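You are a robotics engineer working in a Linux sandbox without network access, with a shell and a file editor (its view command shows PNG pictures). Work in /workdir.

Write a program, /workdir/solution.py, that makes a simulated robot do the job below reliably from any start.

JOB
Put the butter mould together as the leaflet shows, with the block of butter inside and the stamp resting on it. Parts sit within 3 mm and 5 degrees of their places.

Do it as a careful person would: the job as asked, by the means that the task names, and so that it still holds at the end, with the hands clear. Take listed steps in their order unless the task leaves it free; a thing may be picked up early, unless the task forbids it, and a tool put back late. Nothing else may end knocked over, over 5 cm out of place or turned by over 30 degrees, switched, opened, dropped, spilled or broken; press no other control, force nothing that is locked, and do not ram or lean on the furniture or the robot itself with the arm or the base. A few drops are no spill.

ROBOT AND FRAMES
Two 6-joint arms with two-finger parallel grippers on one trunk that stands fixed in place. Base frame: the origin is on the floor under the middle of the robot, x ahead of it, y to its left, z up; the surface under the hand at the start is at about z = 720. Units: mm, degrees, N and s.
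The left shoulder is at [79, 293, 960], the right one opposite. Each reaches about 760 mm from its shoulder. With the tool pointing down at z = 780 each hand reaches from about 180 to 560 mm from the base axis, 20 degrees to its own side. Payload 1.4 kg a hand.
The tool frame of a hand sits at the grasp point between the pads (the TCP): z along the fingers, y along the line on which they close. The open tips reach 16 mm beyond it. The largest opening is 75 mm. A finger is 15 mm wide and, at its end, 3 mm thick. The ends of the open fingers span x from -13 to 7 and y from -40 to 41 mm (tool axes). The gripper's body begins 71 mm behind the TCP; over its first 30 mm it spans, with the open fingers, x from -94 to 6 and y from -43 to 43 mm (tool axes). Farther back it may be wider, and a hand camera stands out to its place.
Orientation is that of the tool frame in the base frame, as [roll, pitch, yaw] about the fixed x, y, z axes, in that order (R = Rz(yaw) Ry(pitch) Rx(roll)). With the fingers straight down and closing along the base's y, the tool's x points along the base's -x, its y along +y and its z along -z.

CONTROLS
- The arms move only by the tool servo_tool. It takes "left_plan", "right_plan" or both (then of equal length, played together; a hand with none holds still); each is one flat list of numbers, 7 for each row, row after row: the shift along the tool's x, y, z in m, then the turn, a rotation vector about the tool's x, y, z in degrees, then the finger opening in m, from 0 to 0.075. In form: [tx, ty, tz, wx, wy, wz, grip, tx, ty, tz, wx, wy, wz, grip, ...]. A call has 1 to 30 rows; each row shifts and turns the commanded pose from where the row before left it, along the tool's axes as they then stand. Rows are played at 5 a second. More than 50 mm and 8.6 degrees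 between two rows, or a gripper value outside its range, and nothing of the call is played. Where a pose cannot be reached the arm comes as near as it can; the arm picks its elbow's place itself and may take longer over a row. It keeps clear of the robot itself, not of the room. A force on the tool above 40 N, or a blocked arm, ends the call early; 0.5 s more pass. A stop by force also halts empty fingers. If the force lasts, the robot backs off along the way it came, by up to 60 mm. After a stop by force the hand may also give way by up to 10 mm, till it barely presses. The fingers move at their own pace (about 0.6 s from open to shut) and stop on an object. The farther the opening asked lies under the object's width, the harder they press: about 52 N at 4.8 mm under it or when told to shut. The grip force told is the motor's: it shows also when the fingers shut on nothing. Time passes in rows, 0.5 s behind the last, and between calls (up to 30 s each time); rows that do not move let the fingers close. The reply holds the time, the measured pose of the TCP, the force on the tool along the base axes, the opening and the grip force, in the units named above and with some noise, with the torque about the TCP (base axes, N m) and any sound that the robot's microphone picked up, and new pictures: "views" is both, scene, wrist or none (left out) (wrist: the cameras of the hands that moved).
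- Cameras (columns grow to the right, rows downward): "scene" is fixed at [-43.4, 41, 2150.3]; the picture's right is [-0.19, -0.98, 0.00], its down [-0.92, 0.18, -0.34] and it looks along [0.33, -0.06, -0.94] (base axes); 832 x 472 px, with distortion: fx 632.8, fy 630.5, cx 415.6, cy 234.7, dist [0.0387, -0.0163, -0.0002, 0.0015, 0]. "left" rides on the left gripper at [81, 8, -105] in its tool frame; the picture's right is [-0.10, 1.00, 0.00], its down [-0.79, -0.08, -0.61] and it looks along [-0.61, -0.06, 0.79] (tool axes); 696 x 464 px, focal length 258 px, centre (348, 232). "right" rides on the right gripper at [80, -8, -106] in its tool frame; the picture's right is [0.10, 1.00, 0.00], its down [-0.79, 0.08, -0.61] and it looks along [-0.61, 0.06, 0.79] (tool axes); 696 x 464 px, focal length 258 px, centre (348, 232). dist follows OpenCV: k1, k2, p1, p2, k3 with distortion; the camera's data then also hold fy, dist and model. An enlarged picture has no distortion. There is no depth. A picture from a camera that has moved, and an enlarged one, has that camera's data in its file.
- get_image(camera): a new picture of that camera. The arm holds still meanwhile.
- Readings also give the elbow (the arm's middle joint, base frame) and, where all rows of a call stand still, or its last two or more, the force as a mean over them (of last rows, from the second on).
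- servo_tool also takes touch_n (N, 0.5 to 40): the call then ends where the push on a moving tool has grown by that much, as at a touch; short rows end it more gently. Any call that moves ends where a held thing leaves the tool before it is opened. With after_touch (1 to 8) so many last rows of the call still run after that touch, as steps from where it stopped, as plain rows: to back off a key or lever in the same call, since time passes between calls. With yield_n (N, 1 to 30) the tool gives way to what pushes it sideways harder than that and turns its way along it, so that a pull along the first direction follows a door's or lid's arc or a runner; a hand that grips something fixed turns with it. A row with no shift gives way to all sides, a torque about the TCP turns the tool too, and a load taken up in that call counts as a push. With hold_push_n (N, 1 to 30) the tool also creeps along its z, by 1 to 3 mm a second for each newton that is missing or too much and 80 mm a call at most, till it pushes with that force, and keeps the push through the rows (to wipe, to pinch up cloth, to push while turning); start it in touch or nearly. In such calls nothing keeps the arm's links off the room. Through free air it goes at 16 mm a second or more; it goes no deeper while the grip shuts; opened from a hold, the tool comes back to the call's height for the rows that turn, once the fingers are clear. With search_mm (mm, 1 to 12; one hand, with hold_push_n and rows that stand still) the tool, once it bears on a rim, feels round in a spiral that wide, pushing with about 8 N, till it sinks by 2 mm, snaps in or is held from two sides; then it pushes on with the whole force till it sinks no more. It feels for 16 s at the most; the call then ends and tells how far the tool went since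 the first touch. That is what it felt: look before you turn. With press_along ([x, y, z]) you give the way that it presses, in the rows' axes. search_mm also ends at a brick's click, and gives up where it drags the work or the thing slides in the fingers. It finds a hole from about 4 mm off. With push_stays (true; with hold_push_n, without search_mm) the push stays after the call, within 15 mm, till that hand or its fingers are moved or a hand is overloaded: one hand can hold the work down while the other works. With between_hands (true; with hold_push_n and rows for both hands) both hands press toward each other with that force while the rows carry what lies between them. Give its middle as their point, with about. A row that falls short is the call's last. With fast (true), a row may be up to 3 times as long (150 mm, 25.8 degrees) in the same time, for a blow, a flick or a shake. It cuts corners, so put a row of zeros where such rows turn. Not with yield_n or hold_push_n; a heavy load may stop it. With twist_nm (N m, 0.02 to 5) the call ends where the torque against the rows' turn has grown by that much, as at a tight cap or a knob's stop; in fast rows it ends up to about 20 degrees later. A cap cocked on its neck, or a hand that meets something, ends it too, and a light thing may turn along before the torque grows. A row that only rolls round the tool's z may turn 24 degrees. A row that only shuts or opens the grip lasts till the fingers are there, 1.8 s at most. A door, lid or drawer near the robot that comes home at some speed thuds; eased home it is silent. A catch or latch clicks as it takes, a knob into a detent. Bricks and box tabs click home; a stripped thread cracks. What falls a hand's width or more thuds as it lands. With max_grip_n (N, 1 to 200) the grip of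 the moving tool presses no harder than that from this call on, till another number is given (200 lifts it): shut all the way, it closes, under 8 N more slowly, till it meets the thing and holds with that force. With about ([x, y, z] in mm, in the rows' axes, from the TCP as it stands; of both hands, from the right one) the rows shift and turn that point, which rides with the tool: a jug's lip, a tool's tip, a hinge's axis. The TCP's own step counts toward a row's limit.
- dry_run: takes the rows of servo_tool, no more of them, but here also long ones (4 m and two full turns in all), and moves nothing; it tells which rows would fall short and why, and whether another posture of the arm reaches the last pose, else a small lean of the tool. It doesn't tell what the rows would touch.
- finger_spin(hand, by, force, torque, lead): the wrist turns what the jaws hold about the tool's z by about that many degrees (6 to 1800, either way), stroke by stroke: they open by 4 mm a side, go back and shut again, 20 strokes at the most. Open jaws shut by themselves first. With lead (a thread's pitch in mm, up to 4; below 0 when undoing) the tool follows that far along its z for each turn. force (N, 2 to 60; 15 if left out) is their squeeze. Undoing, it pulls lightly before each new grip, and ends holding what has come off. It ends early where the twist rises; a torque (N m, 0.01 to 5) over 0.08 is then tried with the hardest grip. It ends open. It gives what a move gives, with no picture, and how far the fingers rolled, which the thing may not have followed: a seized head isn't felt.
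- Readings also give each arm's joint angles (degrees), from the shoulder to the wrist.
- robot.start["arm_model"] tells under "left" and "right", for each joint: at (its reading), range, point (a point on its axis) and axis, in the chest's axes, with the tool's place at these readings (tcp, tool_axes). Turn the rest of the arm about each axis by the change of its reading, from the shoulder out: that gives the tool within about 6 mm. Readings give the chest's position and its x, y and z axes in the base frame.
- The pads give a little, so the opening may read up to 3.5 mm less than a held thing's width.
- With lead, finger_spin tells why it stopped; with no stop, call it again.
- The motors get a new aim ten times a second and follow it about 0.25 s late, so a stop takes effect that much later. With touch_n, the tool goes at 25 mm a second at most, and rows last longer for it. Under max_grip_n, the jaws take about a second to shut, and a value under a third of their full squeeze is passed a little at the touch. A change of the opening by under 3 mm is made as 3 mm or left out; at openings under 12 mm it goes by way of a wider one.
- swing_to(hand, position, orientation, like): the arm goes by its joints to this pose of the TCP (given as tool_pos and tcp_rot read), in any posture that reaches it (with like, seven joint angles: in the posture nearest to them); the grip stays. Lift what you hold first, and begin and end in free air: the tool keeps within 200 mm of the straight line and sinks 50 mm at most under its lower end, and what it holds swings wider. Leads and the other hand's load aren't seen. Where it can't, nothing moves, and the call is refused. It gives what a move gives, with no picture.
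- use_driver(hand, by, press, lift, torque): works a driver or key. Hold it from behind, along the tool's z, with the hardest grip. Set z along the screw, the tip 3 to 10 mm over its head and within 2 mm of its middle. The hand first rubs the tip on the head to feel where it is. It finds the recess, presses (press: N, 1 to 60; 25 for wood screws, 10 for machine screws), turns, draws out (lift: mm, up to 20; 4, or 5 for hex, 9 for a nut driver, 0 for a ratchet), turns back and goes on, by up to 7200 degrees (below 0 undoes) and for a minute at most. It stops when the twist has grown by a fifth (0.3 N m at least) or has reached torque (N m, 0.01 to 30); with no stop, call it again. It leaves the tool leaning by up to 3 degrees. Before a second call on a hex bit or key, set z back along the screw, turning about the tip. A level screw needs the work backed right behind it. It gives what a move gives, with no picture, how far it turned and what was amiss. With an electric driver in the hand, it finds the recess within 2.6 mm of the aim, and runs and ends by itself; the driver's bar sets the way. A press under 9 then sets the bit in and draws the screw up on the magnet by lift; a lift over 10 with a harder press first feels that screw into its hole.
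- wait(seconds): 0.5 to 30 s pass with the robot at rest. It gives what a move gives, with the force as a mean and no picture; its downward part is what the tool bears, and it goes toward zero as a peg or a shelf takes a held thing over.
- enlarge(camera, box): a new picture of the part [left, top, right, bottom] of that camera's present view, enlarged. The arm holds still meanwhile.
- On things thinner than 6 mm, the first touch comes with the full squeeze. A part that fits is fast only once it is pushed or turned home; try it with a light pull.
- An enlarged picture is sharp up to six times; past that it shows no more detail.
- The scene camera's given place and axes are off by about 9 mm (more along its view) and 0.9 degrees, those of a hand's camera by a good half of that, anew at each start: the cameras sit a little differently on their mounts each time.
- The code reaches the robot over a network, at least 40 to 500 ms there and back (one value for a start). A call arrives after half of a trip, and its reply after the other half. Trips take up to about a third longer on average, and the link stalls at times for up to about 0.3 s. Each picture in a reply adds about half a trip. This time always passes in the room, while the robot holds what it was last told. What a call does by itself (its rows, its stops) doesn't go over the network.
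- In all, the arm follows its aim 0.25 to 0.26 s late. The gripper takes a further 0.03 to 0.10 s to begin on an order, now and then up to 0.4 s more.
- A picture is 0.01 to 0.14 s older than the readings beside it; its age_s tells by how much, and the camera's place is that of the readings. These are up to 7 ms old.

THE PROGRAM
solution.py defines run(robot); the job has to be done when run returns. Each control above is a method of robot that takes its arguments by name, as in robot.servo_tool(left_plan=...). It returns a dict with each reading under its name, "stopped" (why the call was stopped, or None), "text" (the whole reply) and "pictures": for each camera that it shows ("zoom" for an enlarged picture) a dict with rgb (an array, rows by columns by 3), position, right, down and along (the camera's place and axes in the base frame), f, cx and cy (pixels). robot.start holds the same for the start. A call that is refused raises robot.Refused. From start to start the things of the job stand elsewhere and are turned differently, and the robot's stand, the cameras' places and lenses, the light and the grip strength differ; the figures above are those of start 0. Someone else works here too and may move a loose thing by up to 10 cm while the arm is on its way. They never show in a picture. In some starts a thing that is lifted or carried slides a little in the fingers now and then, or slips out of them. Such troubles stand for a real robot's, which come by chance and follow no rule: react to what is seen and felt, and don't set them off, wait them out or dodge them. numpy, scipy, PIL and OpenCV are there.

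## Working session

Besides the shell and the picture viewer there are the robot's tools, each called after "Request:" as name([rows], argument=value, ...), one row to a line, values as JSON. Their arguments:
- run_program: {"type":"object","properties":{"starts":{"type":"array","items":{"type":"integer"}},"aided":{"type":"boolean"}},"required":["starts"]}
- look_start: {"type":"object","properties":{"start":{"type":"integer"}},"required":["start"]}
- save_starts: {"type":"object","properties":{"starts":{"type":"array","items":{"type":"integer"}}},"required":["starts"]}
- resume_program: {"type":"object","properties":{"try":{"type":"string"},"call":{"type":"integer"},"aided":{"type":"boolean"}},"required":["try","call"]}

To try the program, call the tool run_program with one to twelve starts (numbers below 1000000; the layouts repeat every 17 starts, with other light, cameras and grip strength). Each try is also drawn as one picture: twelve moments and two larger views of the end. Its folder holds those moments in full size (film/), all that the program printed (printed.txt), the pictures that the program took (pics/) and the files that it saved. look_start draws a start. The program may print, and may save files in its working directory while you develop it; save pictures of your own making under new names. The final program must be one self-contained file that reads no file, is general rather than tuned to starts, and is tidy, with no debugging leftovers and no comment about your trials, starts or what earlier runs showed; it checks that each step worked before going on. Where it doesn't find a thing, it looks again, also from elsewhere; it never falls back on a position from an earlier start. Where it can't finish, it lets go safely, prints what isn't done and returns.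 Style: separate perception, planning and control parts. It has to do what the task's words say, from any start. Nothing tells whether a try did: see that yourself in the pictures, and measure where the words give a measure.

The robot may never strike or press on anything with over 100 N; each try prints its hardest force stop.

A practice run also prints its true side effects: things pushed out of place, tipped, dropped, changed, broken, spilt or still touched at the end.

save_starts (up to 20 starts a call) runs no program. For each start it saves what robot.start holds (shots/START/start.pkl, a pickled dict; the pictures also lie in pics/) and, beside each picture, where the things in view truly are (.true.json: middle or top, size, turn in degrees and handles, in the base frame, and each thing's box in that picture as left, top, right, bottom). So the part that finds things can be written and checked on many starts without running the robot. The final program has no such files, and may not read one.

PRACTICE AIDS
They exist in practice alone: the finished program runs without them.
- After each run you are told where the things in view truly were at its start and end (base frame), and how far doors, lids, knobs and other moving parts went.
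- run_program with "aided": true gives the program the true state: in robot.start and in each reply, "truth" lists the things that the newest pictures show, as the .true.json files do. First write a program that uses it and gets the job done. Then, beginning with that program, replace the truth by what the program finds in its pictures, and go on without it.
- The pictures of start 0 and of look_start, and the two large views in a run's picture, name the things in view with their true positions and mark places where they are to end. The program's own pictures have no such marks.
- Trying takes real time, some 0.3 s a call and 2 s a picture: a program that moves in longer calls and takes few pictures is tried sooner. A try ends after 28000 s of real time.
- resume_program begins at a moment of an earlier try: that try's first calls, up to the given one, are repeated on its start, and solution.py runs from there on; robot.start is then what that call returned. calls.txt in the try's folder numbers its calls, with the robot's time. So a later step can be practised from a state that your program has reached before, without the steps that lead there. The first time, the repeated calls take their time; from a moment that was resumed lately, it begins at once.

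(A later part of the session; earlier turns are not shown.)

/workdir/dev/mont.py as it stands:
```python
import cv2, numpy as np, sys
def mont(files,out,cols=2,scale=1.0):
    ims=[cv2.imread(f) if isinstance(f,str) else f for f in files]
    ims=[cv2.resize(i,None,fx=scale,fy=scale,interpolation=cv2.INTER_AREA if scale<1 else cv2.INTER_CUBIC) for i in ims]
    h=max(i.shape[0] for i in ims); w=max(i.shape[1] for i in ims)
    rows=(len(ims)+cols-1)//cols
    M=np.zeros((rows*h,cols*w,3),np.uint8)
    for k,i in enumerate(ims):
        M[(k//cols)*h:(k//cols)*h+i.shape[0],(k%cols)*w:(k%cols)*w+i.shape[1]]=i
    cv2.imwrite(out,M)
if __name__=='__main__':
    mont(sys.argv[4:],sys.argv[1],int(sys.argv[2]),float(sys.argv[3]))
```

```bash
cd /workdir && cat src/70_arm.py src/80_skills.py dev/harness.py dev/t_ins.py dev/layouts.py dev/build.py
```

```text
# ----------------------------------------------------------------------------
# Control
# ----------------------------------------------------------------------------

class Arm:
    """Drives one arm by its joints, leading each by as much as its friction holds it back."""

    FRICTION = np.array([0.42, 1.7, 1.1, 0.9, 0.85, 0.75])
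    LEAST_STEP = np.array([0.04, 0.12, 0.12, 0.12, 0.08, 0.15])

    def __init__(self, robot, side):
        self.robot, self.side, self.linkage = robot, side, Linkage(side)
        self.read(robot.start)
        self.aim, self.opening = self.joints.copy(), FULL_OPENING
        self.droop, self.doubt, self.direction = np.zeros(6), np.ones(6), np.zeros(6)

    def read(self, reply):
        """Takes the readings of a reply; the tool's pose sharpens the rounded joint angles."""
        joints = np.delete(reply[f"{self.side}_joint angles"], 2)
        rotation = Rotation.from_euler("xyz", reply[f"{self.side}_tcp_rot"], degrees=True).as_matrix()
        miss = to_twist(inverse(self.linkage.forward(joints)) @ pose(rotation, reply[f"{self.side}_tool_pos"]))
        weights = np.array([0.3, 0.3, 0.3, 1, 1, 1])
        system = np.vstack([self.linkage.jacobian(joints) * weights[:, None], np.eye(6)])
        self.joints = joints + np.linalg.lstsq(system, np.r_[miss * weights, np.zeros(6)], rcond=None)[0]
        self.width, self.reply = reply[f"{self.side}_grip_width"], reply

    def _steps(self, start, end, speed):
        """Aims from `start` to `end`, a row apart."""
        count = 1
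        while True:
            aims = np.linspace(start, end, count + 1)
            tools = self.linkage.forward(aims)
            longest = max(np.linalg.norm(np.diff(tools[:, :3, 3], axis=0), axis=1).max() / speed,
                          np.abs(end - start).max() / count / max(0.2 * speed, 1.0),
                          np.linalg.norm(to_twist(inverse(tools[0]) @ tools[1])[3:]) / 7.5)
            if longest <= 1:
                return list(aims[1:])
            count = max(count + 1, math.ceil(count * longest))

    def _play(self, aims, **options):
        """Sends the aims as rows; tells whether all of them were played."""
        for first in range(0, len(aims), 30):
            batch = aims[first:first + 30]
            tools = self.linkage.forward([self.aim] + batch)
            rows = [np.r_[to_twist(step) * (1e-3, 1e-3, 1e-3, 1, 1, 1), self.opening * 1e-3]
                    for step in inverse(tools[:-1]) @ tools[1:]]
            self.read(self.robot.servo_tool(**{f"{self.side}_plan": np.ravel(rows).tolist()}, **options))
            self.aim = batch[-1]
            if self.reply["stopped"] or any("out of reach" in key for key in self.reply):
                self.aim, self.doubt, self.direction = self.joints - self.droop, np.ones(6), np.zeros(6)
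                return False
        return True

    def follow(self, path, speed=30.0, free=True, **options):
        """Moves through joint targets at `speed` mm a row. A free move teaches the joints' droop."""
        aims, here, moved, direction = [self.aim], self.joints, np.zeros(6), self.direction
        for target in np.clip(path, self.linkage.LOW + 1, self.linkage.HIGH - 1.5):
            moving = np.abs(target - here) > self.LEAST_STEP
            moved = np.where(moving, np.where(moved * (target - here) > 0, moved, 0) + target - here, moved)
            turning, direction = moving & (np.sign(moved) != direction), np.where(moving, np.sign(moved), direction)
            lead = direction * self.FRICTION - self.droop
            if turning.any():
                aims += self._steps(aims[-1], np.where(turning, here + lead - 0.3 * direction, aims[-1]), 45)
            aims += self._steps(aims[-1], np.where(moving, target + lead, aims[-1]), speed)
            here = np.where(moving, target, here)
        self.doubt += (0.02 * np.abs(here - self.joints).max()) ** 2 + 0.01
        self.direction, done = direction, self._play(aims[1:] + aims[-1:], **options)
        if done and free:
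            gain = np.where(np.abs(moved) > 0.4, self.doubt / (self.doubt + 0.1), 0)
            self.droop = self.droop + gain * np.clip(self.joints - here, -2, 2)
            self.doubt *= 1 - gain
        return done

    def grip(self, opening, force=None):
        self.opening = opening
        options = {} if force is None else {"max_grip_n": force}
        return self._play([self.aim] * 3, **options)
class Mishap(Exception):
    """A step did not go as planned."""


class Skills:
    """What the hands can do, each with its check."""

    def __init__(self, robot):
        self.arms = {side: Arm(robot, side) for side in ("left", "right")}
        self.world = World(robot, self.arms)
        self.planner = Planner(self.world)

    # Moving

    def follow(self, side, path, speed=30.0, free=True):
        arm = self.arms[side]
        done = arm.follow(np.array(path) - self.world.hands[side].link.value, speed, free)
        self.world.follow_arm(arm)
        if not done:
            raise Mishap(f"the {side} arm was stopped: {arm.reply['stopped'] or 'out of reach'}")

    def travel(self, side, goal):
        path = self.planner.route(side, goal)
        if path is None:
            raise Mishap(f"the {side} arm has no free way")
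        self.follow(side, path)

    def glide(self, side, tools, speed=8.0, free=False):
        """Moves the tool on straight lines through some poses."""
        tools, dense = [self.world.hands[side].pose] + list(tools), []
        for start, end in zip(tools, tools[1:]):
            count = 1 + int(np.linalg.norm(end[:3, 3] - start[:3, 3]) / 25)
            dense += [between(start, end, (step + 1) / count) for step in range(count)]
        self.follow(side, self.planner.within_reach(side, np.array(dense)), speed, free)

    def settle(self, side, tool, point, tolerance):
        """Comes down to a pose from just above, again until a point on the tool is within tolerance."""
        hand = self.world.hands[side]
        above, target = self.planner.within_reach(side, shift(z=(7, 0)) @ tool)
        for _ in range(5):
            self.follow(side, [above, target], 5)
            miss = apply(hand.pose, point) - apply(hand.linkage.forward(target), point)
            if np.linalg.norm(miss * (1, 1, 0.6)) < tolerance:
                return

    def grip(self, side, opening, force=None):
        self.arms[side].grip(opening, force)
        self.world.follow_arm(self.arms[side])

    def watch(self, side, points, distance, elevation, avoid=()):
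        """Brings a hand's camera to where it sees some points."""
        for goal in self.planner.viewpoints(side, points, distance, elevation, avoid)[:8]:
            path = self.planner.route(side, goal)
            if path:
                return self.follow(side, path)
        raise Mishap(f"the {side} hand finds no place to look from")

    # Handling

    def family(self, thing):
        """A thing with what it stands in, and whatever else stands in that."""
        root = thing.parent if isinstance(thing.parent, Thing) else thing
        return [root] + [member for member in self.world.things if member.parent is root]

    def see(self, camera, thing):
        support = self.world.look(camera, self.family(thing))[thing]
        if support is None or support < self.world.GOOD_FIT:
            raise Mishap(f"the {thing.name} is not where it was")

    def take(self, thing, side, grasp):
        """Closes a hand on a thing."""
        kind, hand = thing.kind, self.world.hands[side]
        taken, width = kind.grasps.taken[grasp], kind.grasps.width[grasp]
        self.grip(side, min(width + kind.play, FULL_OPENING), 200)
        self.travel(side, self.planner.within_reach(side, shift(z=25) @ thing.pose @ taken @ shift(z=-45)))
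        self.see(side, thing)
        self.glide(side, [shift(z=12) @ thing.pose @ taken @ shift(z=-24)], 12, free=True)
        self.see(side, thing)
        self.settle(side, shift(z=12) @ thing.pose @ taken @ shift(z=-16), PAD, 2.0)
        self.glide(side, [thing.pose @ taken], 6)
        self.see(side, thing)
        self.grip(side, 0, kind.force)
        if abs(hand.width - width + 1) > 4:
            raise Mishap(f"the fingers did not close on the {thing.name}")
        found = to_twist(inverse(taken) @ inverse(thing.pose) @ hand.pose)
        grip = kind.grasps.held[grasp] @ from_twist(found * (1, 0, 1, 0, 1, 0))
        self.world.put(thing, hand, inverse(grip), (1.5, 1.5, 1.5, 1.5, 1.5, 1.5))

    def lift(self, thing, side):
        hand = self.world.hands[side]
        self.glide(side, [shift(z=26) @ hand.pose], 6)
        self.see(side, thing)

    def insert(self, part, side, seat):
        """Puts a held part into its seat."""
        world, base, hand = self.world, self.world.all(BASE)[0], self.world.hands[side]
        members = self.family(base) + [part]

        def tool(place):
            return base.pose @ place @ inverse(part.link.value)

        def look():
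            focus = np.vstack([part.corners, apply(base.pose @ seat, part.shape.corners)])
            world.look(side, members, focus)
            world.look(other(side), members, np.vstack([focus, base.corners]))

        poses = self.planner.entries(part, side, seat)[0]
        hover = self.planner.within_reach(side, tool(shift(z=22) @ poses[0]))
        self.watch(other(side), apply(base.pose @ seat, part.shape.corners), 300, 35, hand.solids(hover))
        self.travel(side, hover)
        look()
        lowest = part.shape.corners[apply(poses[0], part.shape.corners)[:, 2].argmin()]
        for height in (8, 0, 0, 0):
            self.settle(side, tool(shift(z=height) @ poses[0]), apply(part.link.value, lowest), 1.0)
            look()
            miss = apply(inverse(base.pose) @ part.pose, lowest) - apply(poses[0], lowest)
            if height == 0 and np.linalg.norm(miss * (1, 1, 0.5)) < 1.5:
                break
        for place in poses[1:]:
            self.glide(side, [tool(place)], 4)
            world.belief.loosen(base.link, (1, 1, 0, 0, 0, 0.5))
            world.belief.loosen(part.link, (0.3, 0.1, 0.3, 0.2, 0.5, 0.2))
            look()
            self.report(part, seat, place)
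        self.grip(side, float(release_opening(hand.width + 2)))
        world.put(part, base, shift(z=-part.kind.drop) @ inverse(base.pose) @ part.pose, (1.5, 1.5, 2, 2, 2, 1))
        self.glide(side, [shift(z=20) @ hand.pose @ shift(z=-25)], 8)
        look()
        self.report(part, seat, seat)

import pickle,time,os
np.set_printoptions(precision=2,suppress=True,linewidth=200)
COUNT=[0]
def overlay(world,camera,view,bodies,sup):
    im=np.clip(view.image,0,255).astype(np.uint8)[...,::-1].copy()
    S=EdgeSamples(world.belief,view,bodies,world.solids(camera))
    for u in S.pixel: cv2.circle(im,tuple(np.int32(u*16)),12,(255,255,0),-1,cv2.LINE_AA,4)
    cv2.putText(im,f"{COUNT[0]} {camera} "+' '.join('%s=%s'%(b.name[:4],'-' if v is None else '%.2f'%v) for b,v in sup.items()),(4,14),0,0.45,(255,255,255),1)
    cv2.imwrite('ov_%03d.jpg'%COUNT[0],im,[cv2.IMWRITE_JPEG_QUALITY,85])
_fit=World.fit
def fit(self,camera,view,bodies):
    before={s:h.link.value.copy() for s,h in self.hands.items()}
    sup=_fit(self,camera,view,bodies); COUNT[0]+=1; overlay(self,camera,view,bodies,sup)
    print('  look',COUNT[0],camera,' '.join('%s=%s'%(b.name[:4],'-' if v is None else '%.2f'%v) for b,v in sup.items()),(self.hands[camera].link.value if camera in self.hands else ''))
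    return sup
World.fit=fit
def report(self,part,seat,place):
    base=self.world.all(BASE)[0]; rel=inverse(seat)@inverse(base.pose)@part.pose
    print('REL',to_twist(rel),'wanted',to_twist(inverse(seat)@place),'sd',self.world.belief.spread(part.chain,base.chain),'base',base.pose[:2,3],'%.1f'%heading(base.pose))
Skills.report=report
def seed(world,truth,noise=1.0):
    T=lambda t,z,dy=0:shift(t['centre'][0],t['centre'][1],z)@turn('z',t['yaw']+dy)
    by=collections.defaultdict(list)
    for t in truth: by[t['name']].append(t)
    flat=(4,4,0.3,0.15,0.15,2)
    for name,kind in (('butter mould base',BASE),('mould hoop',HOOP),('butter stamp',STAMP),('butter slab',SLAB)):
        for t in by[name][:1]: world.add(kind,T(t,720),flat)
    for t in by['block of cold butter'][:1]:
        world.add(BUTTER,T(t,t['centre'][2]-23),(4,4,2,1+t['tilt']/2,1+t['tilt']/2,2))
    for name,rk,kind,dy,gap in (('grooved side board',LONG_RACK,SIDE_BOARD,0,40),('dark end board',SHORT_RACK,END_BOARD,90,30)):
        B=by[name]; c=np.mean([t['centre'] for t in B],0)
        rack=world.add(rk,T(dict(centre=c,yaw=B[0]['yaw']),720,dy),flat)
        for s in (1,-1): world.add(kind,shift(0,s*gap,RACK_FLOOR),(2,0.6,0.2,0.8,0.2,0.4),rack)
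def truth_of(start):
    s=pickle.load(open('/workdir/dev/truth.pkl','rb')); return s[start%17]
def layout_of(robot):
    tr=robot.start['truth']; b=[t for t in tr if t['name']=='butter mould base'][0]
    return int(np.argmin([np.linalg.norm(np.subtract([t for t in l if t['name']=='butter mould base'][0]['centre'],b['centre']))+abs([t for t in l if t['name']=='butter mould base'][0]['yaw']-b['yaw']) for l in LAYOUTS]))
def run(robot):
    k=Skills(robot); w=k.world; seed(w,LAYOUTS[layout_of(robot)])
    for s in w.hands: print(w.calibrate(s,w.cameras[s]))
    base=w.all(BASE)[0]
    try:
        for kind in STEPS:
            seats=list(range(len(kind.seats))); parts=w.all(kind)
            while parts:
                C=[k.planner.carry_to_mould(p,seats) for p in parts]; i=int(np.argmin([c.cost for c in C])); c=C[i]; part=parts.pop(i)
                print('=====',kind.name,c.cost,c.side,to_twist(kind.grasps.taken[c.grasp]@DOWN))
                seats=[s for s in seats if not any(p is c.target for p in kind.seats[s])]
                k.watch(other(c.side),base.corners,380,35)
                k.take(part,c.side,c.grasp); k.lift(part,c.side); print('in hand',to_twist(kind.grasps.held[c.grasp]@part.link.value),w.hands[c.side].width)
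                k.insert(part,c.side,c.target)
    except Mishap as e: print('MISHAP',e)
LAYOUTS=[[{'name': 'block of cold butter', 'centre': [334.0, -241.0, 753.0], 'yaw': 93.0, 'tilt': 0}, {'name': 'butter mould base', 'centre': [416.0, -8.0, 731.0], 'yaw': -6.0, 'tilt': 0}, {'name': 'butter slab', 'centre': [358.0, -213.0, 725.0], 'yaw': -100.0, 'tilt': 0}, {'name': 'butter stamp', 'centre': [504.0, -473.0, 749.0], 'yaw': 121.0, 'tilt': 0}, {'name': 'dark end board', 'centre': [369.0, 131.0, 758.0], 'yaw': -116.0, 'tilt': 0}, {'name': 'dark end board', 'centre': [395.0, 185.0, 758.0], 'yaw': -116.0, 'tilt': 0}, {'name': 'grooved side board', 'centre': [582.0, 258.0, 763.0], 'yaw': -67.0, 'tilt': 0}, {'name': 'grooved side board', 'centre': [656.0, 289.0, 763.0], 'yaw': -67.0, 'tilt': 0}, {'name': 'long board rack', 'centre': [619.0, 273.0, 732.0], 'yaw': -67.0, 'tilt': 0}, {'name': 'mould hoop', 'centre': [563.0, -204.0, 728.0], 'yaw': -105.0, 'tilt': 0}, {'name': 'short board rack', 'centre': [382.0, 158.0, 7< truncated 551 characters >t': 0}, {'name': 'grooved side board', 'centre': [539.0, 269.0, 763.0], 'yaw': -113.0, 'tilt': 0}, {'name': 'grooved side board', 'centre': [612.0, 238.0, 763.0], 'yaw': -113.0, 'tilt': 0}, {'name': 'long board rack', 'centre': [576.0, 254.0, 732.0], 'yaw': -113.0, 'tilt': 0}, {'name': 'mould hoop', 'centre': [683.0, -251.0, 728.0], 'yaw': -101.0, 'tilt': 0}, {'name': 'short board rack', 'centre': [400.0, 267.0, 732.0], 'yaw': -16.0, 'tilt': 0}], [{'name': 'block of cold butter', 'centre': [364.0, -94.0, 751.0], 'yaw': -41.0, 'tilt': 10}, {'name': 'butter mould base', 'centre': [629.0, -29.0, 731.0], 'yaw': -108.0, 'tilt': 0}, {'name': 'butter slab', 'centre': [328.0, -35.0, 725.0], 'yaw': -122.0, 'tilt': 0}, {'name': 'butter stamp', 'centre':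 [207.0, -198.0, 749.0], 'yaw': -137.0, 'tilt': 0}, {'name': 'dark end board', 'centre': [510.0, 117.0, 758.0], 'yaw': -97.0, 'tilt': 0}, {'name': 'dark end board', 'centre': [517.0, 177.0, 758.0], 'yaw': -97.0, 'tilt': 0}, {'name': 'grooved side board', 'centre': [762.0, 253.0, 763.0], 'yaw': -167.0, 'tilt': 0}, {'name': 'grooved side board', 'centre': [780.0, 175.0, 763.0], 'yaw': -167.0, 'tilt': 0}, {'name': 'mould hoop', 'centre': [400.0, -368.0, 728.0], 'yaw': 131.0, 'tilt': 0}, {'name': 'short board rack', 'centre': [513.0, 147.0, 732.0], 'yaw': -7.0, 'tilt': 0}], [{'name': 'block of cold butter', 'centre': [367.0, -486.0, 743.0], 'yaw': -145.0, 'tilt': 0}, {'name': 'butter mould base', 'centre': [487.0, 50.0, 731.0], 'yaw': 173.0, 'tilt': 0}, {'name': 'butter slab', 'centre': [376.0, -220.0, 725.0], 'yaw': -88.0, 'tilt': 0}, {'name': 'butter stamp', 'centre': [561.0, -468.0, 749.0], 'yaw': 97.0, 'tilt': 0}, {'name': 'dark end board', 'centre': [384.0, 261.0, 758.0], 'yaw': -100.0, 'tilt': 0}, {'name': 'dark end board', 'centre': [395.0, 320.0, 758.0], 'yaw': -100.0, 'tilt': 0}, {'name': 'grooved side board', 'centre': [537.0, 331.0, 763.0], 'yaw': -104.0, 'tilt': 0}, {'name': 'grooved side board', 'centre': [614.0, 312.0, 763.0], 'yaw': -104.0, 'tilt': 0}, {'name': 'long board rack', 'centre': [575.0, 321.0, 732.0], 'yaw': -104.0, 'tilt': 0}, {'name': 'mould hoop', 'centre': [621.0, -243.0, 728.0], 'yaw': 79.0, 'tilt': 0}, {'name': 'short board rack', 'centre': [390.0, 291.0, 732.0], 'yaw': -10.0, 'tilt': 0}], [{'name': 'block of cold butter', 'centre': [488.0, -282.0, 743.0], 'yaw': 58.0, 'tilt': 0}, {'name': 'butter mould base', 'centre': [485.0, 19.0, 731.0], 'yaw': 172.0, 'tilt': 0}, {'name': 'butter slab', 'centre': [397.0, -194.0, 725.0], 'yaw': -89.0, 'tilt':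 0}, {'name': 'butter stamp', 'centre': [404.0, -434.0, 749.0], 'yaw': -43.0, 'tilt': 0}, {'name': 'dark end board', 'centre': [366.0, 216.0, 758.0], 'yaw': -58.0, 'tilt': 0}, {'name': 'dark end board', 'centre': [397.0, 165.0, 758.0], 'yaw': -58.0, 'tilt': 0}, {'name': 'grooved side board', 'centre': [530.0, 276.0, 763.0], 'yaw': -100.0, 'tilt': 0}, {'name': 'grooved side board', 'centre': [608.0, 262.0, 763.0], 'yaw': -100.0, 'tilt': 0}, {'name': 'long board rack', 'centre': [569.0, 269.0, 732.0], 'yaw': -100.0, 'tilt': 0}, {'name': 'mould hoop', 'centre': [553.0, -147.0, 728.0], 'yaw': -2.0, 'tilt': 0}, {'name': 'short board rack', 'centre': [382.0, 190.0, 732.0], 'yaw': 32.0, 'tilt': 0}], [{'name': 'block of cold butter', 'centre': [492.0, -31.0, 743.0], 'yaw': -79.0, 'tilt': 0}, {'name': 'butter mould base', 'centre': [434.0, 125.0, 731.0], 'yaw': -170.0, 'tilt': 0}, {'name': 'butter slab', 'centre': [381.0, -191.0, 725.0], 'yaw': -85.0, 'tilt': 0}, {'name': 'butter stamp', 'centre': [400.0, -344.0, 749.0], 'yaw': 103.0, 'tilt': 0}, {'name': 'dark end board', 'centre': [358.0, 270.0, 758.0], 'yaw': -90.0, 'tilt': 0}, {'name': 'dark end board', 'centre': [358.0, 330.0, 758.0], 'yaw': -90.0, 'tilt': 0}, {'name': 'grooved side board', 'centre': [470.0, 331.0, 763.0], 'yaw': -62.0, 'tilt': 0}, {'name': 'grooved side board', 'centre': [540.0, 369.0, 763.0], 'yaw': -62.0, 'tilt': 0}, {'name': 'long board rack', 'centre': [505.0, 350.0, 732.0], 'yaw': -62.0, 'tilt': 0}, {'name': 'mould hoop', 'centre': [562.0, -239.0, 728.0], 'yaw': 94.0, 'tilt': 0}, {'name': 'short board rack', 'centre': [358.0, 300.0, 732.0], 'yaw': 0.0, 'tilt': 0}], [{'name': 'block of cold butter', 'centre': [590.0, -128.0, 743.0], 'yaw': 140.0, 'tilt': 0}, {'name': 'butter mould base', 'centre': [443.0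, 58.0, 731.0], 'yaw': 149.0, 'tilt': 0}, {'name': 'butter slab', 'centre': [349.0, -198.0, 725.0], 'yaw': -93.0, 'tilt': 0}, {'name': 'butter stamp', 'centre': [550.0, -258.0, 749.0], 'yaw': 62.0, 'tilt': 0}, {'name': 'dark end board', 'centre': [322.0, 254.0, 758.0], 'yaw': -93.0, 'tilt': 0}, {'name': 'dark end board', 'centre': [325.0, 314.0, 758.0], 'yaw': -93.0, 'tilt': 0}, {'name': 'grooved side board', 'centre': [610.0, 295.0, 763.0], 'yaw': -77.0, 'tilt': 0}, {'name': 'grooved side board', 'centre': [688.0, 313.0, 763.0], 'yaw': -77.0, 'tilt': 0}, {'name': 'long board rack', 'centre': [649.0, 304.0, 732.0], 'yaw': -77.0, 'tilt': 0}, {'name': 'mould hoop', 'centre': [344.0, -379.0, 728.0], 'yaw': -69.0, 'tilt': 0}, {'name': 'short board rack', 'centre': [323.0, 284.0, 732.0], 'yaw': -3.0, 'tilt': 0}], [{'name': 'block of cold butter', 'centre': [531.0, -152.0, 743.0], 'yaw': -11.0, 'tilt': 0}, {'name': 'butter mould base', 'centre': [468.0, 63.0, 731.0], 'yaw': -171.0, 'tilt': 0}, {'name': 'butter slab', 'centre': [381.0, -160.0, 725.0], 'yaw': -89.0, 'tilt': 0}, {'name': 'butter stamp', 'centre': [366.0, -318.0, 749.0], 'yaw': -63.0, 'tilt': 0}, {'name': 'dark end board', 'centre': [466.0, 388.0, 758.0], 'yaw': -79.0, 'tilt': 0}, {'name': 'dark end board', 'centre': [477.0, 329.0, 758.0], 'yaw': -79.0, 'tilt': 0}, {'name': 'grooved side board', 'centre': [571.0, 294.0, 763.0], 'yaw': -89.0, 'tilt': 0}, {'name': 'grooved side board', 'centre': [651.0, 295.0, 763.0], 'yaw': -89.0, 'tilt': 0}, {'name': 'long board rack', 'centre': [611.0, 294.0, 732.0], 'yaw': -89.0, 'tilt': 0}, {'name': 'mould hoop', 'centre': [585.0, -289.0, 728.0], 'yaw': 155.0, 'tilt': 0}, {'name': 'short board rack', 'centre': [471.0, 358.0, 732.0], 'yaw': 11.0, 'tilt': 0}], [{'name': 'block of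 cold butter', 'centre': [340.0, -141.0, 743.0], 'yaw': -116.0, 'tilt': 0}, {'name': 'butter mould base', 'centre': [520.0, -124.0, 731.0], 'yaw': -4.0, 'tilt': 0}, {'name': 'butter slab', 'centre': [378.0, -327.0, 725.0], 'yaw': -94.0, 'tilt': 0}, {'name': 'butter stamp', 'centre': [350.0, -525.0, 749.0], 'yaw': -88.0, 'tilt': 0}, {'name': 'dark end board', 'centre': [442.0, 158.0, 758.0], 'yaw': -121.0, 'tilt': 0}, {'name': 'dark end board', 'centre': [473.0, 210.0, 758.0], 'yaw': -121.0, 'tilt': 0}, {'name': 'grooved side board', 'centre': [596.0, 89.0, 763.0], 'yaw': -95.0, 'tilt': 0}, {'name': 'grooved side board', 'centre': [676.0, 82.0, 763.0], 'yaw': -95.0, 'tilt': 0}, {'name': 'mould hoop', 'centre': [586.0, -418.0, 728.0], 'yaw': 45.0, 'tilt': 0}, {'name': 'short board rack', 'centre': [458.0, 184.0, 732.0], 'yaw': -31.0, 'tilt': 0}], [{'name': 'block of cold butter', 'centre': [298.0, -286.0, 749.0], 'yaw': -85.0, 'tilt': 14}, {'name': 'butter mould base', 'centre': [534.0, -118.0, 731.0], 'yaw': -110.0, 'tilt': 0}, {'name': 'butter mould leaflet', 'centre': [786.0, -114.0, 853.0], 'yaw': -82.0, 'tilt': 0}, {'name': 'butter slab', 'centre': [368.0, -358.0, 725.0], 'yaw': -94.0, 'tilt': 0}, {'name': 'butter stamp', 'centre': [364.0, -500.0, 749.0], 'yaw': 52.0, 'tilt': 0}, {'name': 'dark end board', 'centre': [318.0, 199.0, 758.0], 'yaw': -76.0, 'tilt': 0}, {'name': 'dark end board', 'centre': [332.0, 141.0, 758.0], 'yaw': -76.0, 'tilt': 0}, {'name': 'grooved side board', 'centre': [472.0, 147.0, 763.0], 'yaw': -101.0, 'tilt': 0}, {'name': 'grooved side board', 'centre': [551.0, 132.0, 763.0], 'yaw': -101.0, 'tilt': 0}, {'name': 'long board rack', 'centre': [511.0, 140.0, 732.0], 'yaw': -101.0, 'tilt': 0}, {'name': 'mould hoop', 'centre': [548.0, -475.0, 728.0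], 'yaw': 31.0, 'tilt': 0}, {'name': 'short board rack', 'centre': [325.0, 170.0, 732.0], 'yaw': 14.0, 'tilt': 0}], [{'name': 'block of cold butter', 'centre': [346.0, -190.0, 753.0], 'yaw': 8.0, 'tilt': 0}, {'name': 'butter mould base', 'centre': [456.0, 2.0, 731.0], 'yaw': -119.0, 'tilt': 0}, {'name': 'butter slab', 'centre': [337.0, -236.0, 725.0], 'yaw': -89.0, 'tilt': 0}, {'name': 'butter stamp', 'centre': [300.0, -522.0, 749.0], 'yaw': -165.0, 'tilt': 0}, {'name': 'dark end board', 'centre': [343.0, 284.0, 758.0], 'yaw': -82.0, 'tilt': 0}, {'name': 'dark end board', 'centre': [351.0, 225.0, 758.0], 'yaw': -82.0, 'tilt': 0}, {'name': 'grooved side board', 'centre': [455.0, 296.0, 763.0], 'yaw': -85.0, 'tilt': 0}, {'name': 'grooved side board', 'centre': [535.0, 302.0, 763.0], 'yaw': -85.0, 'tilt': 0}, {'name': 'long board rack', 'centre': [495.0, 299.0, 732.0], 'yaw': -85.0, 'tilt': 0}, {'name': 'mould hoop', 'centre': [490.0, -351.0, 728.0], 'yaw': 87.0, 'tilt': 0}, {'name': 'short board rack', 'centre': [347.0, 255.0, 732.0], 'yaw': 8.0, 'tilt': 0}], [{'name': 'block of cold butter', 'centre': [359.0, -274.0, 743.0], 'yaw': 88.0, 'tilt': 0}, {'name': 'butter mould base', 'centre': [530.0, -119.0, 731.0], 'yaw': -121.0, 'tilt': 0}, {'name': 'butter slab', 'centre': [444.0, -338.0, 725.0], 'yaw': -92.0, 'tilt': 0}, {'name': 'butter stamp', 'centre': [475.0, -516.0, 749.0], 'yaw': -91.0, 'tilt': 0}, {'name': 'dark end board', 'centre': [497.0, 142.0, 758.0], 'yaw': -91.0, 'tilt': 0}, {'name': 'dark end board', 'centre': [498.0, 202.0, 758.0], 'yaw': -91.0, 'tilt': 0}, {'name': 'grooved side board', 'centre': [617.0, 165.0, 763.0], 'yaw': -68.0, 'tilt': 0}, {'name': 'grooved side board', 'centre': [691.0, 196.0, 763.0], 'yaw': -68.0, 'tilt': 0}, {'name': 'mould hoop',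 'centre': [605.0, -445.0, 728.0], 'yaw': -83.0, 'tilt': 0}, {'name': 'short board rack', 'centre': [498.0, 172.0, 732.0], 'yaw': -1.0, 'tilt': 0}], [{'name': 'block of cold butter', 'centre': [261.0, -68.0, 743.0], 'yaw': -81.0, 'tilt': 0}, {'name': 'butter mould base', 'centre': [511.0, -216.0, 731.0], 'yaw': 89.0, 'tilt': 0}, {'name': 'butter mould leaflet', 'centre': [738.0, -27.0, 853.0], 'yaw': -94.0, 'tilt': 0}, {'name': 'butter slab', 'centre': [283.0, -234.0, 725.0], 'yaw': -96.0, 'tilt': 0}, {'name': 'butter stamp', 'centre': [286.0, -512.0, 749.0], 'yaw': -78.0, 'tilt': 0}, {'name': 'dark end board', 'centre': [285.0, 224.0, 758.0], 'yaw': -58.0, 'tilt': 0}, {'name': 'dark end board', 'centre': [317.0, 173.0, 758.0], 'yaw': -58.0, 'tilt': 0}, {'name': 'grooved side board', 'centre': [460.0, 226.0, 763.0], 'yaw': -101.0, 'tilt': 0}, {'name': 'grooved side board', 'centre': [538.0, 210.0, 763.0], 'yaw': -101.0, 'tilt': 0}, {'name': 'long board rack', 'centre': [499.0, 218.0, 732.0], 'yaw': -101.0, 'tilt': 0}, {'name': 'mould hoop', 'centre': [502.0, -475.0, 728.0], 'yaw': 33.0, 'tilt': 0}, {'name': 'short board rack', 'centre': [301.0, 198.0, 732.0], 'yaw': 32.0, 'tilt': 0}], [{'name': 'block of cold butter', 'centre': [297.0, -120.0, 743.0], 'yaw': 67.0, 'tilt': 0}, {'name': 'butter mould base', 'centre': [529.0, -204.0, 731.0], 'yaw': -48.0, 'tilt': 0}, {'name': 'butter slab', 'centre': [271.0, -273.0, 725.0], 'yaw': -130.0, 'tilt': 0}, {'name': 'butter stamp', 'centre': [392.0, -395.0, 749.0], 'yaw': -153.0, 'tilt': 0}, {'name': 'dark end board', 'centre': [549.0, 64.0, 758.0], 'yaw': -148.0, 'tilt': 0}, {'name': 'dark end board', 'centre': [600.0, 96.0, 758.0], 'yaw': -148.0, 'tilt': 0}, {'name': 'grooved side board', 'centre': [736.0, 55.0, 763.0], 'yaw': -162.0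, 'tilt': 0}, {'name': 'grooved side board', 'centre': [761.0, -21.0, 763.0], 'yaw': -162.0, 'tilt': 0}, {'name': 'mould hoop', 'centre': [352.0, -561.0, 728.0], 'yaw': -72.0, 'tilt': 0}, {'name': 'short board rack', 'centre': [575.0, 80.0, 732.0], 'yaw': -58.0, 'tilt': 0}], [{'name': 'block of cold butter', 'centre': [392.0, -40.0, 743.0], 'yaw': 65.0, 'tilt': 0}, {'name': 'butter mould base', 'centre': [575.0, -62.0, 731.0], 'yaw': 54.0, 'tilt': 0}, {'name': 'butter slab', 'centre': [400.0, -303.0, 725.0], 'yaw': -91.0, 'tilt': 0}, {'name': 'butter stamp', 'centre': [503.0, -532.0, 749.0], 'yaw': 71.0, 'tilt': 0}, {'name': 'dark end board', 'centre': [384.0, 160.0, 758.0], 'yaw': -79.0, 'tilt': 0}, {'name': 'dark end board', 'centre': [395.0, 101.0, 758.0], 'yaw': -79.0, 'tilt': 0}, {'name': 'grooved side board', 'centre': [517.0, 214.0, 763.0], 'yaw': -110.0, 'tilt': 0}, {'name': 'grooved side board', 'centre': [592.0, 186.0, 763.0], 'yaw': -110.0, 'tilt': 0}, {'name': 'long board rack', 'centre': [555.0, 200.0, 732.0], 'yaw': -110.0, 'tilt': 0}, {'name': 'mould hoop', 'centre': [594.0, -323.0, 728.0], 'yaw': 179.0, 'tilt': 0}, {'name': 'short board rack', 'centre': [389.0, 131.0, 732.0], 'yaw': 11.0, 'tilt': 0}], [{'name': 'block of cold butter', 'centre': [439.0, -275.0, 750.0], 'yaw': 71.0, 'tilt': 10}, {'name': 'butter mould base', 'centre': [498.0, -54.0, 731.0], 'yaw': 150.0, 'tilt': 0}, {'name': 'butter slab', 'centre': [370.0, -298.0, 725.0], 'yaw': -86.0, 'tilt': 0}, {'name': 'butter stamp', 'centre': [432.0, -431.0, 749.0], 'yaw': -18.0, 'tilt': 0}, {'name': 'dark end board', 'centre': [363.0, 225.0, 758.0], 'yaw': -62.0, 'tilt': 0}, {'name': 'dark end board', 'centre': [392.0, 172.0, 758.0], 'yaw': -62.0, 'tilt': 0}, {'name': 'grooved side board', 'centre':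 [474.0, 206.0, 763.0], 'yaw': -85.0, 'tilt': 0}, {'name': 'grooved side board', 'centre': [554.0, 213.0, 763.0], 'yaw': -85.0, 'tilt': 0}, {'name': 'long board rack', 'centre': [514.0, 210.0, 732.0], 'yaw': -85.0, 'tilt': 0}, {'name': 'mould hoop', 'centre': [614.0, -381.0, 728.0], 'yaw': -151.0, 'tilt': 0}, {'name': 'short board rack', 'centre': [377.0, 198.0, 732.0], 'yaw': 28.0, 'tilt': 0}], [{'name': 'block of cold butter', 'centre': [475.0, -350.0, 750.0], 'yaw': -94.0, 'tilt': 14}, {'name': 'butter mould base', 'centre': [493.0, -63.0, 731.0], 'yaw': -30.0, 'tilt': 0}, {'name': 'butter slab', 'centre': [407.0, -323.0, 725.0], 'yaw': -83.0, 'tilt': 0}, {'name': 'butter stamp', 'centre': [346.0, -473.0, 749.0], 'yaw': 97.0, 'tilt': 0}, {'name': 'dark end board', 'centre': [394.0, 218.0, 758.0], 'yaw': -74.0, 'tilt': 0}, {'name': 'dark end board', 'centre': [410.0, 160.0, 758.0], 'yaw': -74.0, 'tilt': 0}, {'name': 'grooved side board', 'centre': [514.0, 183.0, 763.0], 'yaw': -111.0, 'tilt': 0}, {'name': 'grooved side board', 'centre': [589.0, 154.0, 763.0], 'yaw': -111.0, 'tilt': 0}, {'name': 'long board rack', 'centre': [551.0, 168.0, 732.0], 'yaw': -111.0, 'tilt': 0}, {'name': 'mould hoop', 'centre': [674.0, -479.0, 728.0], 'yaw': -130.0, 'tilt': 0}, {'name': 'short board rack', 'centre': [402.0, 189.0, 732.0], 'yaw': 16.0, 'tilt': 0}]]
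"""python3 dev/build.py [test.py] -> solution.py"""
import glob,sys
parts=[open(f).read().strip('\n') for f in sorted(glob.glob('/workdir/src/*.py'))]+[open(f).read().strip('\n') for f in sys.argv[1:]]
open('/workdir/solution.py','w').write('\n\n\n'.join(parts)+'\n')
```

```bash
cd /workdir && ls runs/011_start5 runs/011_start5/film | head -200; tail -30 runs/011_start5/calls.txt | cut -c1-400; tail -40 runs/011_start5/printed.txt | cut -c1-250
```

```text
runs/011_start5:
calls.txt
film
film.png
ov_001.jpg
ov_002.jpg
ov_003.jpg
ov_004.jpg
ov_005.jpg
ov_006.jpg
ov_007.jpg
ov_008.jpg
ov_009.jpg
ov_010.jpg
ov_011.jpg
ov_012.jpg
ov_013.jpg
ov_014.jpg
ov_015.jpg
ov_016.jpg
ov_017.jpg
ov_018.jpg
ov_019.jpg
ov_020.jpg
ov_021.jpg
ov_022.jpg
ov_023.jpg
ov_024.jpg
ov_025.jpg
ov_026.jpg
ov_027.jpg
ov_028.jpg
ov_029.jpg
ov_030.jpg
ov_031.jpg
ov_032.jpg
ov_033.jpg
ov_034.jpg
ov_035.jpg
ov_036.jpg
ov_037.jpg
ov_038.jpg
ov_039.jpg
ov_040.jpg
ov_041.jpg
ov_042.jpg
ov_043.jpg
ov_044.jpg
ov_045.jpg
ov_046.jpg
ov_047.jpg
ov_048.jpg
ov_049.jpg
ov_050.jpg
ov_051.jpg
ov_052.jpg
ov_053.jpg
ov_054.jpg
ov_055.jpg
ov_056.jpg
ov_057.jpg
ov_058.jpg
ov_059.jpg
ov_060.jpg
ov_061.jpg
ov_062.jpg
ov_063.jpg
ov_064.jpg
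ov_065.jpg
ov_066.jpg
ov_067.jpg
ov_068.jpg
ov_069.jpg
ov_070.jpg
ov_071.jpg
ov_072.jpg
ov_073.jpg
ov_074.jpg
ov_075.jpg
ov_076.jpg
ov_077.jpg
ov_078.jpg
ov_079.jpg
ov_080.jpg
ov_081.jpg
ov_082.jpg
ov_083.jpg
ov_084.jpg
ov_085.jpg
ov_086.jpg
ov_087.jpg
ov_088.jpg
ov_089.jpg
ov_090.jpg
ov_091.jpg
ov_092.jpg
ov_093.jpg
ov_094.jpg
ov_095.jpg
ov_096.jpg
ov_097.jpg
ov_098.jpg
ov_099.jpg
ov_100.jpg
ov_101.jpg
ov_102.jpg
ov_103.jpg
ov_104.jpg
ov_105.jpg
ov_106.jpg
ov_107.jpg
ov_108.jpg
ov_109.jpg
ov_110.jpg
ov_111.jpg
ov_112.jpg
ov_113.jpg
ov_114.jpg
ov_115.jpg
ov_116.jpg
ov_117.jpg
ov_118.jpg
ov_119.jpg
ov_120.jpg
pics
printed.txt
solution.py

runs/011_start5/film:
00_0s.png
01_20s.png
02_38s.png
03_65s.png
04_88s.png
05_113s.png
06_135s.png
07_175s.png
08_209s.png
09_261s.png
10_311s.png
11_382s.png
219 335.4 s servo_tool
220 337.5 s servo_tool
221 337.7 s enlarge
222 338.4 s enlarge
223 341.5 s servo_tool
224 343.8 s servo_tool
225 346.3 s servo_tool
226 348.8 s servo_tool
227 351.1 s servo_tool
228 351.3 s enlarge
229 352.2 s enlarge
230 354.5 s servo_tool
231 354.7 s enlarge
232 355.6 s enlarge
233 358.1 s servo_tool
234 358.3 s enlarge
235 359.5 s enlarge
236 363.1 s servo_tool
237 363.3 s enlarge
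238 364.0 s enlarge
239 366.2 s servo_tool
240 366.4 s enlarge
241 367.1 s enlarge
242 369.1 s servo_tool
243 371.6 s servo_tool
244 371.8 s enlarge
245 372.7 s enlarge
246 376.1 s servo_tool
247 377.8 s servo_tool
248 381.8 s servo_tool
  look 93 left base=1.00 side=0.30 side=0.07 end =0.15 end =0.95 [ 0.57 -1.1   0.98 -1.03  2.1  -0.96]
  look 94 right base=0.89 side=0.42 side=0.13 end =0.24 end =0.84 [ 1.04 -1.37 -0.03  0.26  2.04  2.31]
REL [ 0.1   0.88 26.26  0.05 -0.12 -0.12] wanted [ 0.  0. 25.  0.  0.  0.] sd [0.34 0.2  0.25 0.16 0.25 0.19] base [435.69 126.36] -169.9
  look 95 left base=0.87 side=0.07 side=0.08 end =0.41 end =0.90 [ 0.5  -1.17  1.04 -1.02  1.97 -1.01]
  look 96 right base=0.89 side=0.43 side=0.27 end =0.26 end =0.96 [ 1.05 -1.38 -0.02  0.24  2.05  2.31]
REL [ 0.14  0.48  2.37  0.12 -0.08 -0.13] wanted [ 0.  0. -6.  0.  0.  0.] sd [0.35 0.23 0.27 0.17 0.29 0.23] base [435.7  126.43] -169.8
  look 97 left base=0.68 side=0.55 side=0.13 end =0.07 end =0.82 [ 0.55 -0.99  1.21 -1.54  1.56 -0.89]
  look 98 right base=0.92 side=0.40 side=0.28 end =0.27 end =0.87 [ 1.05 -1.39 -0.01  0.24  2.06  2.3 ]
REL [ 1.35  1.2  -0.31 -1.57 -0.52  0.04] wanted [0. 0. 0. 0. 0. 0.] sd [0.7  0.24 0.18 0.28 0.43 0.24] base [435.64 126.41] -169.8
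===== hoop 4.063990839167932 right [ 73.1    4.87  21.61 -15.69 -15.69 -89.  ]
  look 99 right hoop=0.95 [ 1.02 -0.98  0.85 -1.42  1.9   3.45]
  look 100 right hoop=0.92 [ 0.75 -0.89  0.8  -1.58  1.86  2.75]
  look 101 right hoop=0.90 [ 0.89 -0.94  0.91 -1.45  1.79  2.86]
  look 102 right hoop=0.71 [ 0.89 -0.95  0.92 -1.45  1.79  2.86]
in hand [ 0.05  0.74 -1.35  0.31  0.25 -0.17] 11.2
  look 103 right base=0.88 side=0.45 side=0.45 end =0.12 end =0.83 hoop=0.82 [ 1.   -0.59  0.8  -1.7   2.24  2.78]
  look 104 left base=0.74 side=0.36 side=0.44 end =0.37 end =0.91 hoop=0.78 [ 0.15 -0.85  0.83 -0.91  1.46 -1.5 ]
  look 105 right base=0.85 side=0.10 side=0.33 end =0.14 end =0.91 hoop=0.80 [ 0.78 -0.73  0.77 -1.71  2.37  2.71]
  look 106 left base=0.73 side=0.16 side=0.41 end =0.38 end =0.89 hoop=0.82 [ 0.12 -0.83  0.84 -0.88  1.43 -1.61]
  look 107 right base=0.83 side=0.75 side=0.42 end =0.41 end =0.94 hoop=0.70 [ 0.57 -0.85  0.77 -1.42  2.19  2.64]
  look 108 left base=0.63 side=0.18 side=0.20 end =0.75 end =0.44 hoop=0.59 [ 0.13 -0.9   0.82 -0.87  1.49 -1.52]
  look 109 right base=0.86 side=0.77 side=0.48 end =0.42 end =0.19 hoop=0.71 [ 0.49 -0.84  0.89 -1.59  2.    2.49]
  look 110 left base=0.62 side=0.17 side=0.23 end =0.75 end =0.47 hoop=0.81 [ 0.14 -0.93  0.79 -0.84  1.53 -1.48]
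  look 111 right base=0.93 side=0.47 side=0.37 end =0.19 end =0.94 hoop=0.70 [ 0.55 -1.01  1.12 -1.75  2.06  2.6 ]
  look 112 left base=0.63 side=0.22 side=0.41 end =0.58 end =0.71 hoop=0.73 [ 0.14 -0.94  0.79 -0.84  1.53 -1.48]
REL [ 2.85  6.57 16.91 -4.67  1.84  0.06] wanted [ 3.16  4.15 15.85 -5.    2.    0.09] sd [0.1  0.14 0.1  0.1  0.08 0.09] base [436.29 125.85] -169.9
  look 113 right base=0.94 side=0.55 side=0.48 end =0.21 end =0.99 hoop=0.70 [ 0.53 -1.02  1.21 -1.68  1.99  2.63]
  look 114 left base=0.63 side=0.19 side=0.20 end =0.55 end =0.81 hoop=0.74 [ 0.14 -0.95  0.79 -0.84  1.54 -1.47]
REL [-2.6  -0.15 14.87 -4.72  1.69 -0.14] wanted [-2.84 -2.85 13.85 -5.    2.    0.09] sd [0.09 0.11 0.1  0.1  0.08 0.08] base [436.25 125.84] -169.9
  look 115 right base=0.97 side=0.36 side=0.44 end =0.19 end =0.92 hoop=0.77 [ 0.46 -0.98  1.27 -1.7   1.71  2.55]
  look 116 left base=0.65 side=0.44 side=0.20 end =0.40 end =0.78 hoop=0.93 [ 0.14 -0.96  0.79 -0.83  1.55 -1.46]
REL [-2.51 -1.04  5.87 -0.3  -0.11 -0.03] wanted [-2. -2.  4.  0.  0.  0.] sd [0.11 0.13 0.09 0.09 0.08 0.1 ] base [436.16 125.86] -170.0
  look 117 right base=0.99 side=0.39 side=0.12 end =0.18 end =0.92 hoop=0.87 [ 0.45 -0.97  1.24 -1.82  1.73  2.49]
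  look 118 left base=0.49 side=0.36 side=0.23 end =0.49 end =0.92 hoop=0.92 [ 0.15 -0.96  0.79 -0.84  1.54 -1.45]
REL [-2.01 -0.39  0.2  -0.19 -0.25 -0.28] wanted [ 0.  0. -6.  0.  0.  0.] sd [0.13 0.14 0.11 0.1  0.09 0.12] base [435.85 126.28] -170.0
  look 119 right base=0.78 side=0.37 side=0.64 end =0.38 end =0.95 hoop=0.90 [ 0.59 -0.69  1.33 -2.24  1.43  2.51]
  look 120 left base=0.64 side=0.23 side=0.23 end =0.46 end =0.82 hoop=0.50 [ 0.16 -0.97  0.77 -0.83  1.56 -1.45]
REL [-3.9  -0.3  -1.22 -0.74 -0.64 -0.19] wanted [0. 0. 0. 0. 0. 0.] sd [0.14 0.22 0.22 0.17 0.16 0.16] base [436.11 126.  ] -170.1
===== butter 3.8022425899883965 left [ -4.87   0.    49.61   0.   -20.     0.  ]
MISHAP the left arm was stopped: out of reach
```

View /workdir/dev/lay.png

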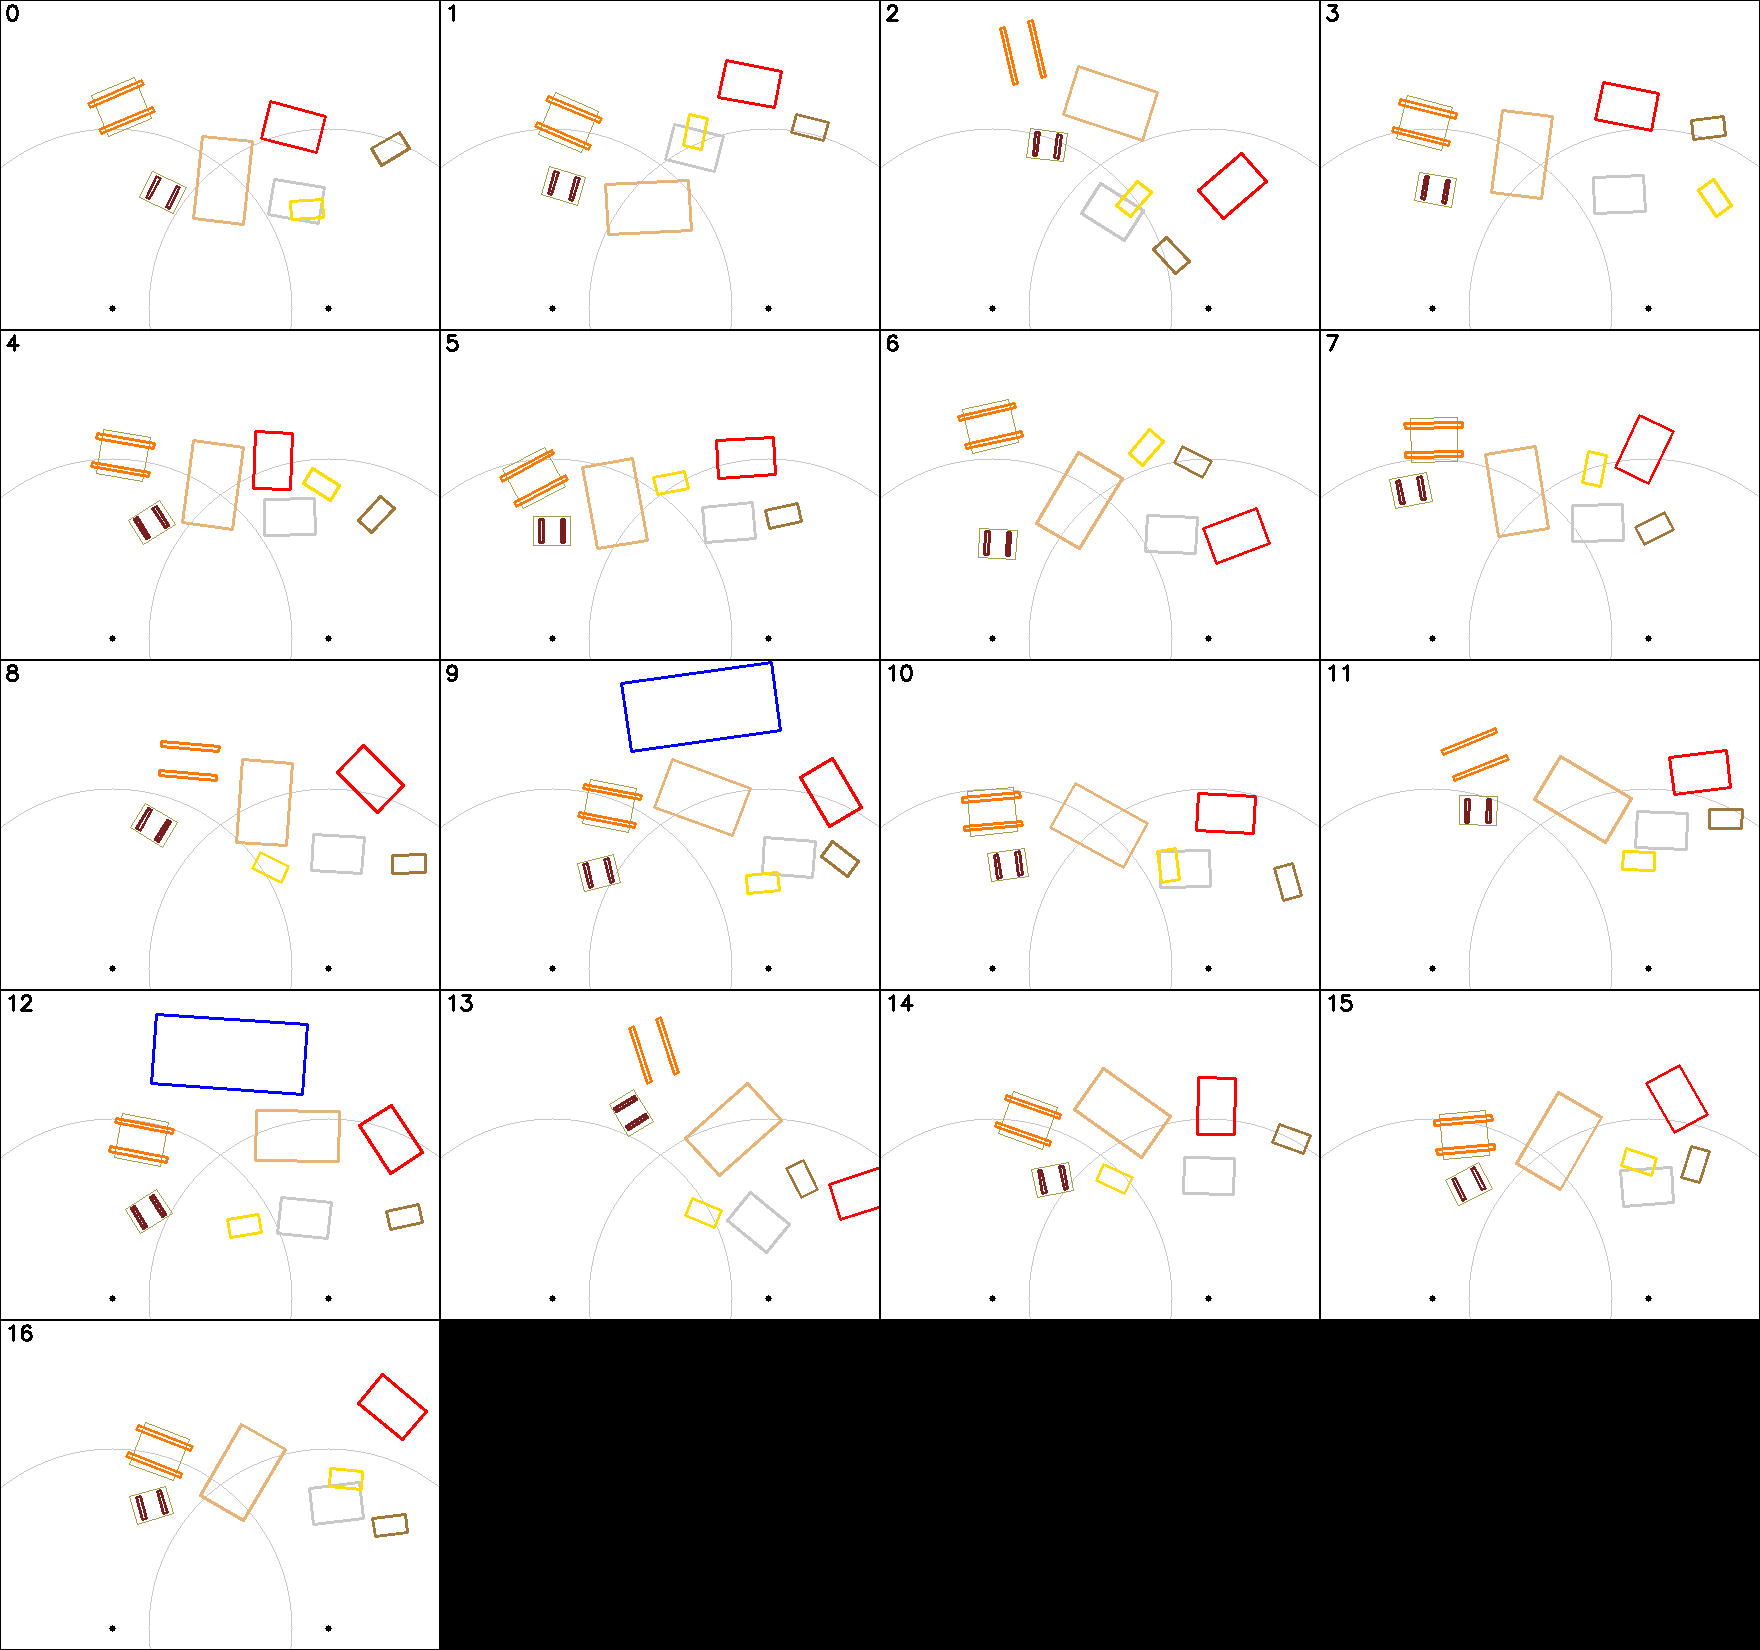

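```bash
cd /workdir && python3 dev/mont.py dev/m1.png 3 0.9 runs/011_start5/ov_117.jpg runs/011_start5/ov_118.jpg runs/011_start5/ov_119.jpg runs/011_start5/ov_120.jpg runs/011_start5/film/10_311s.png runs/011_start5/film/11_382s.png
```

```text
(no output)
```

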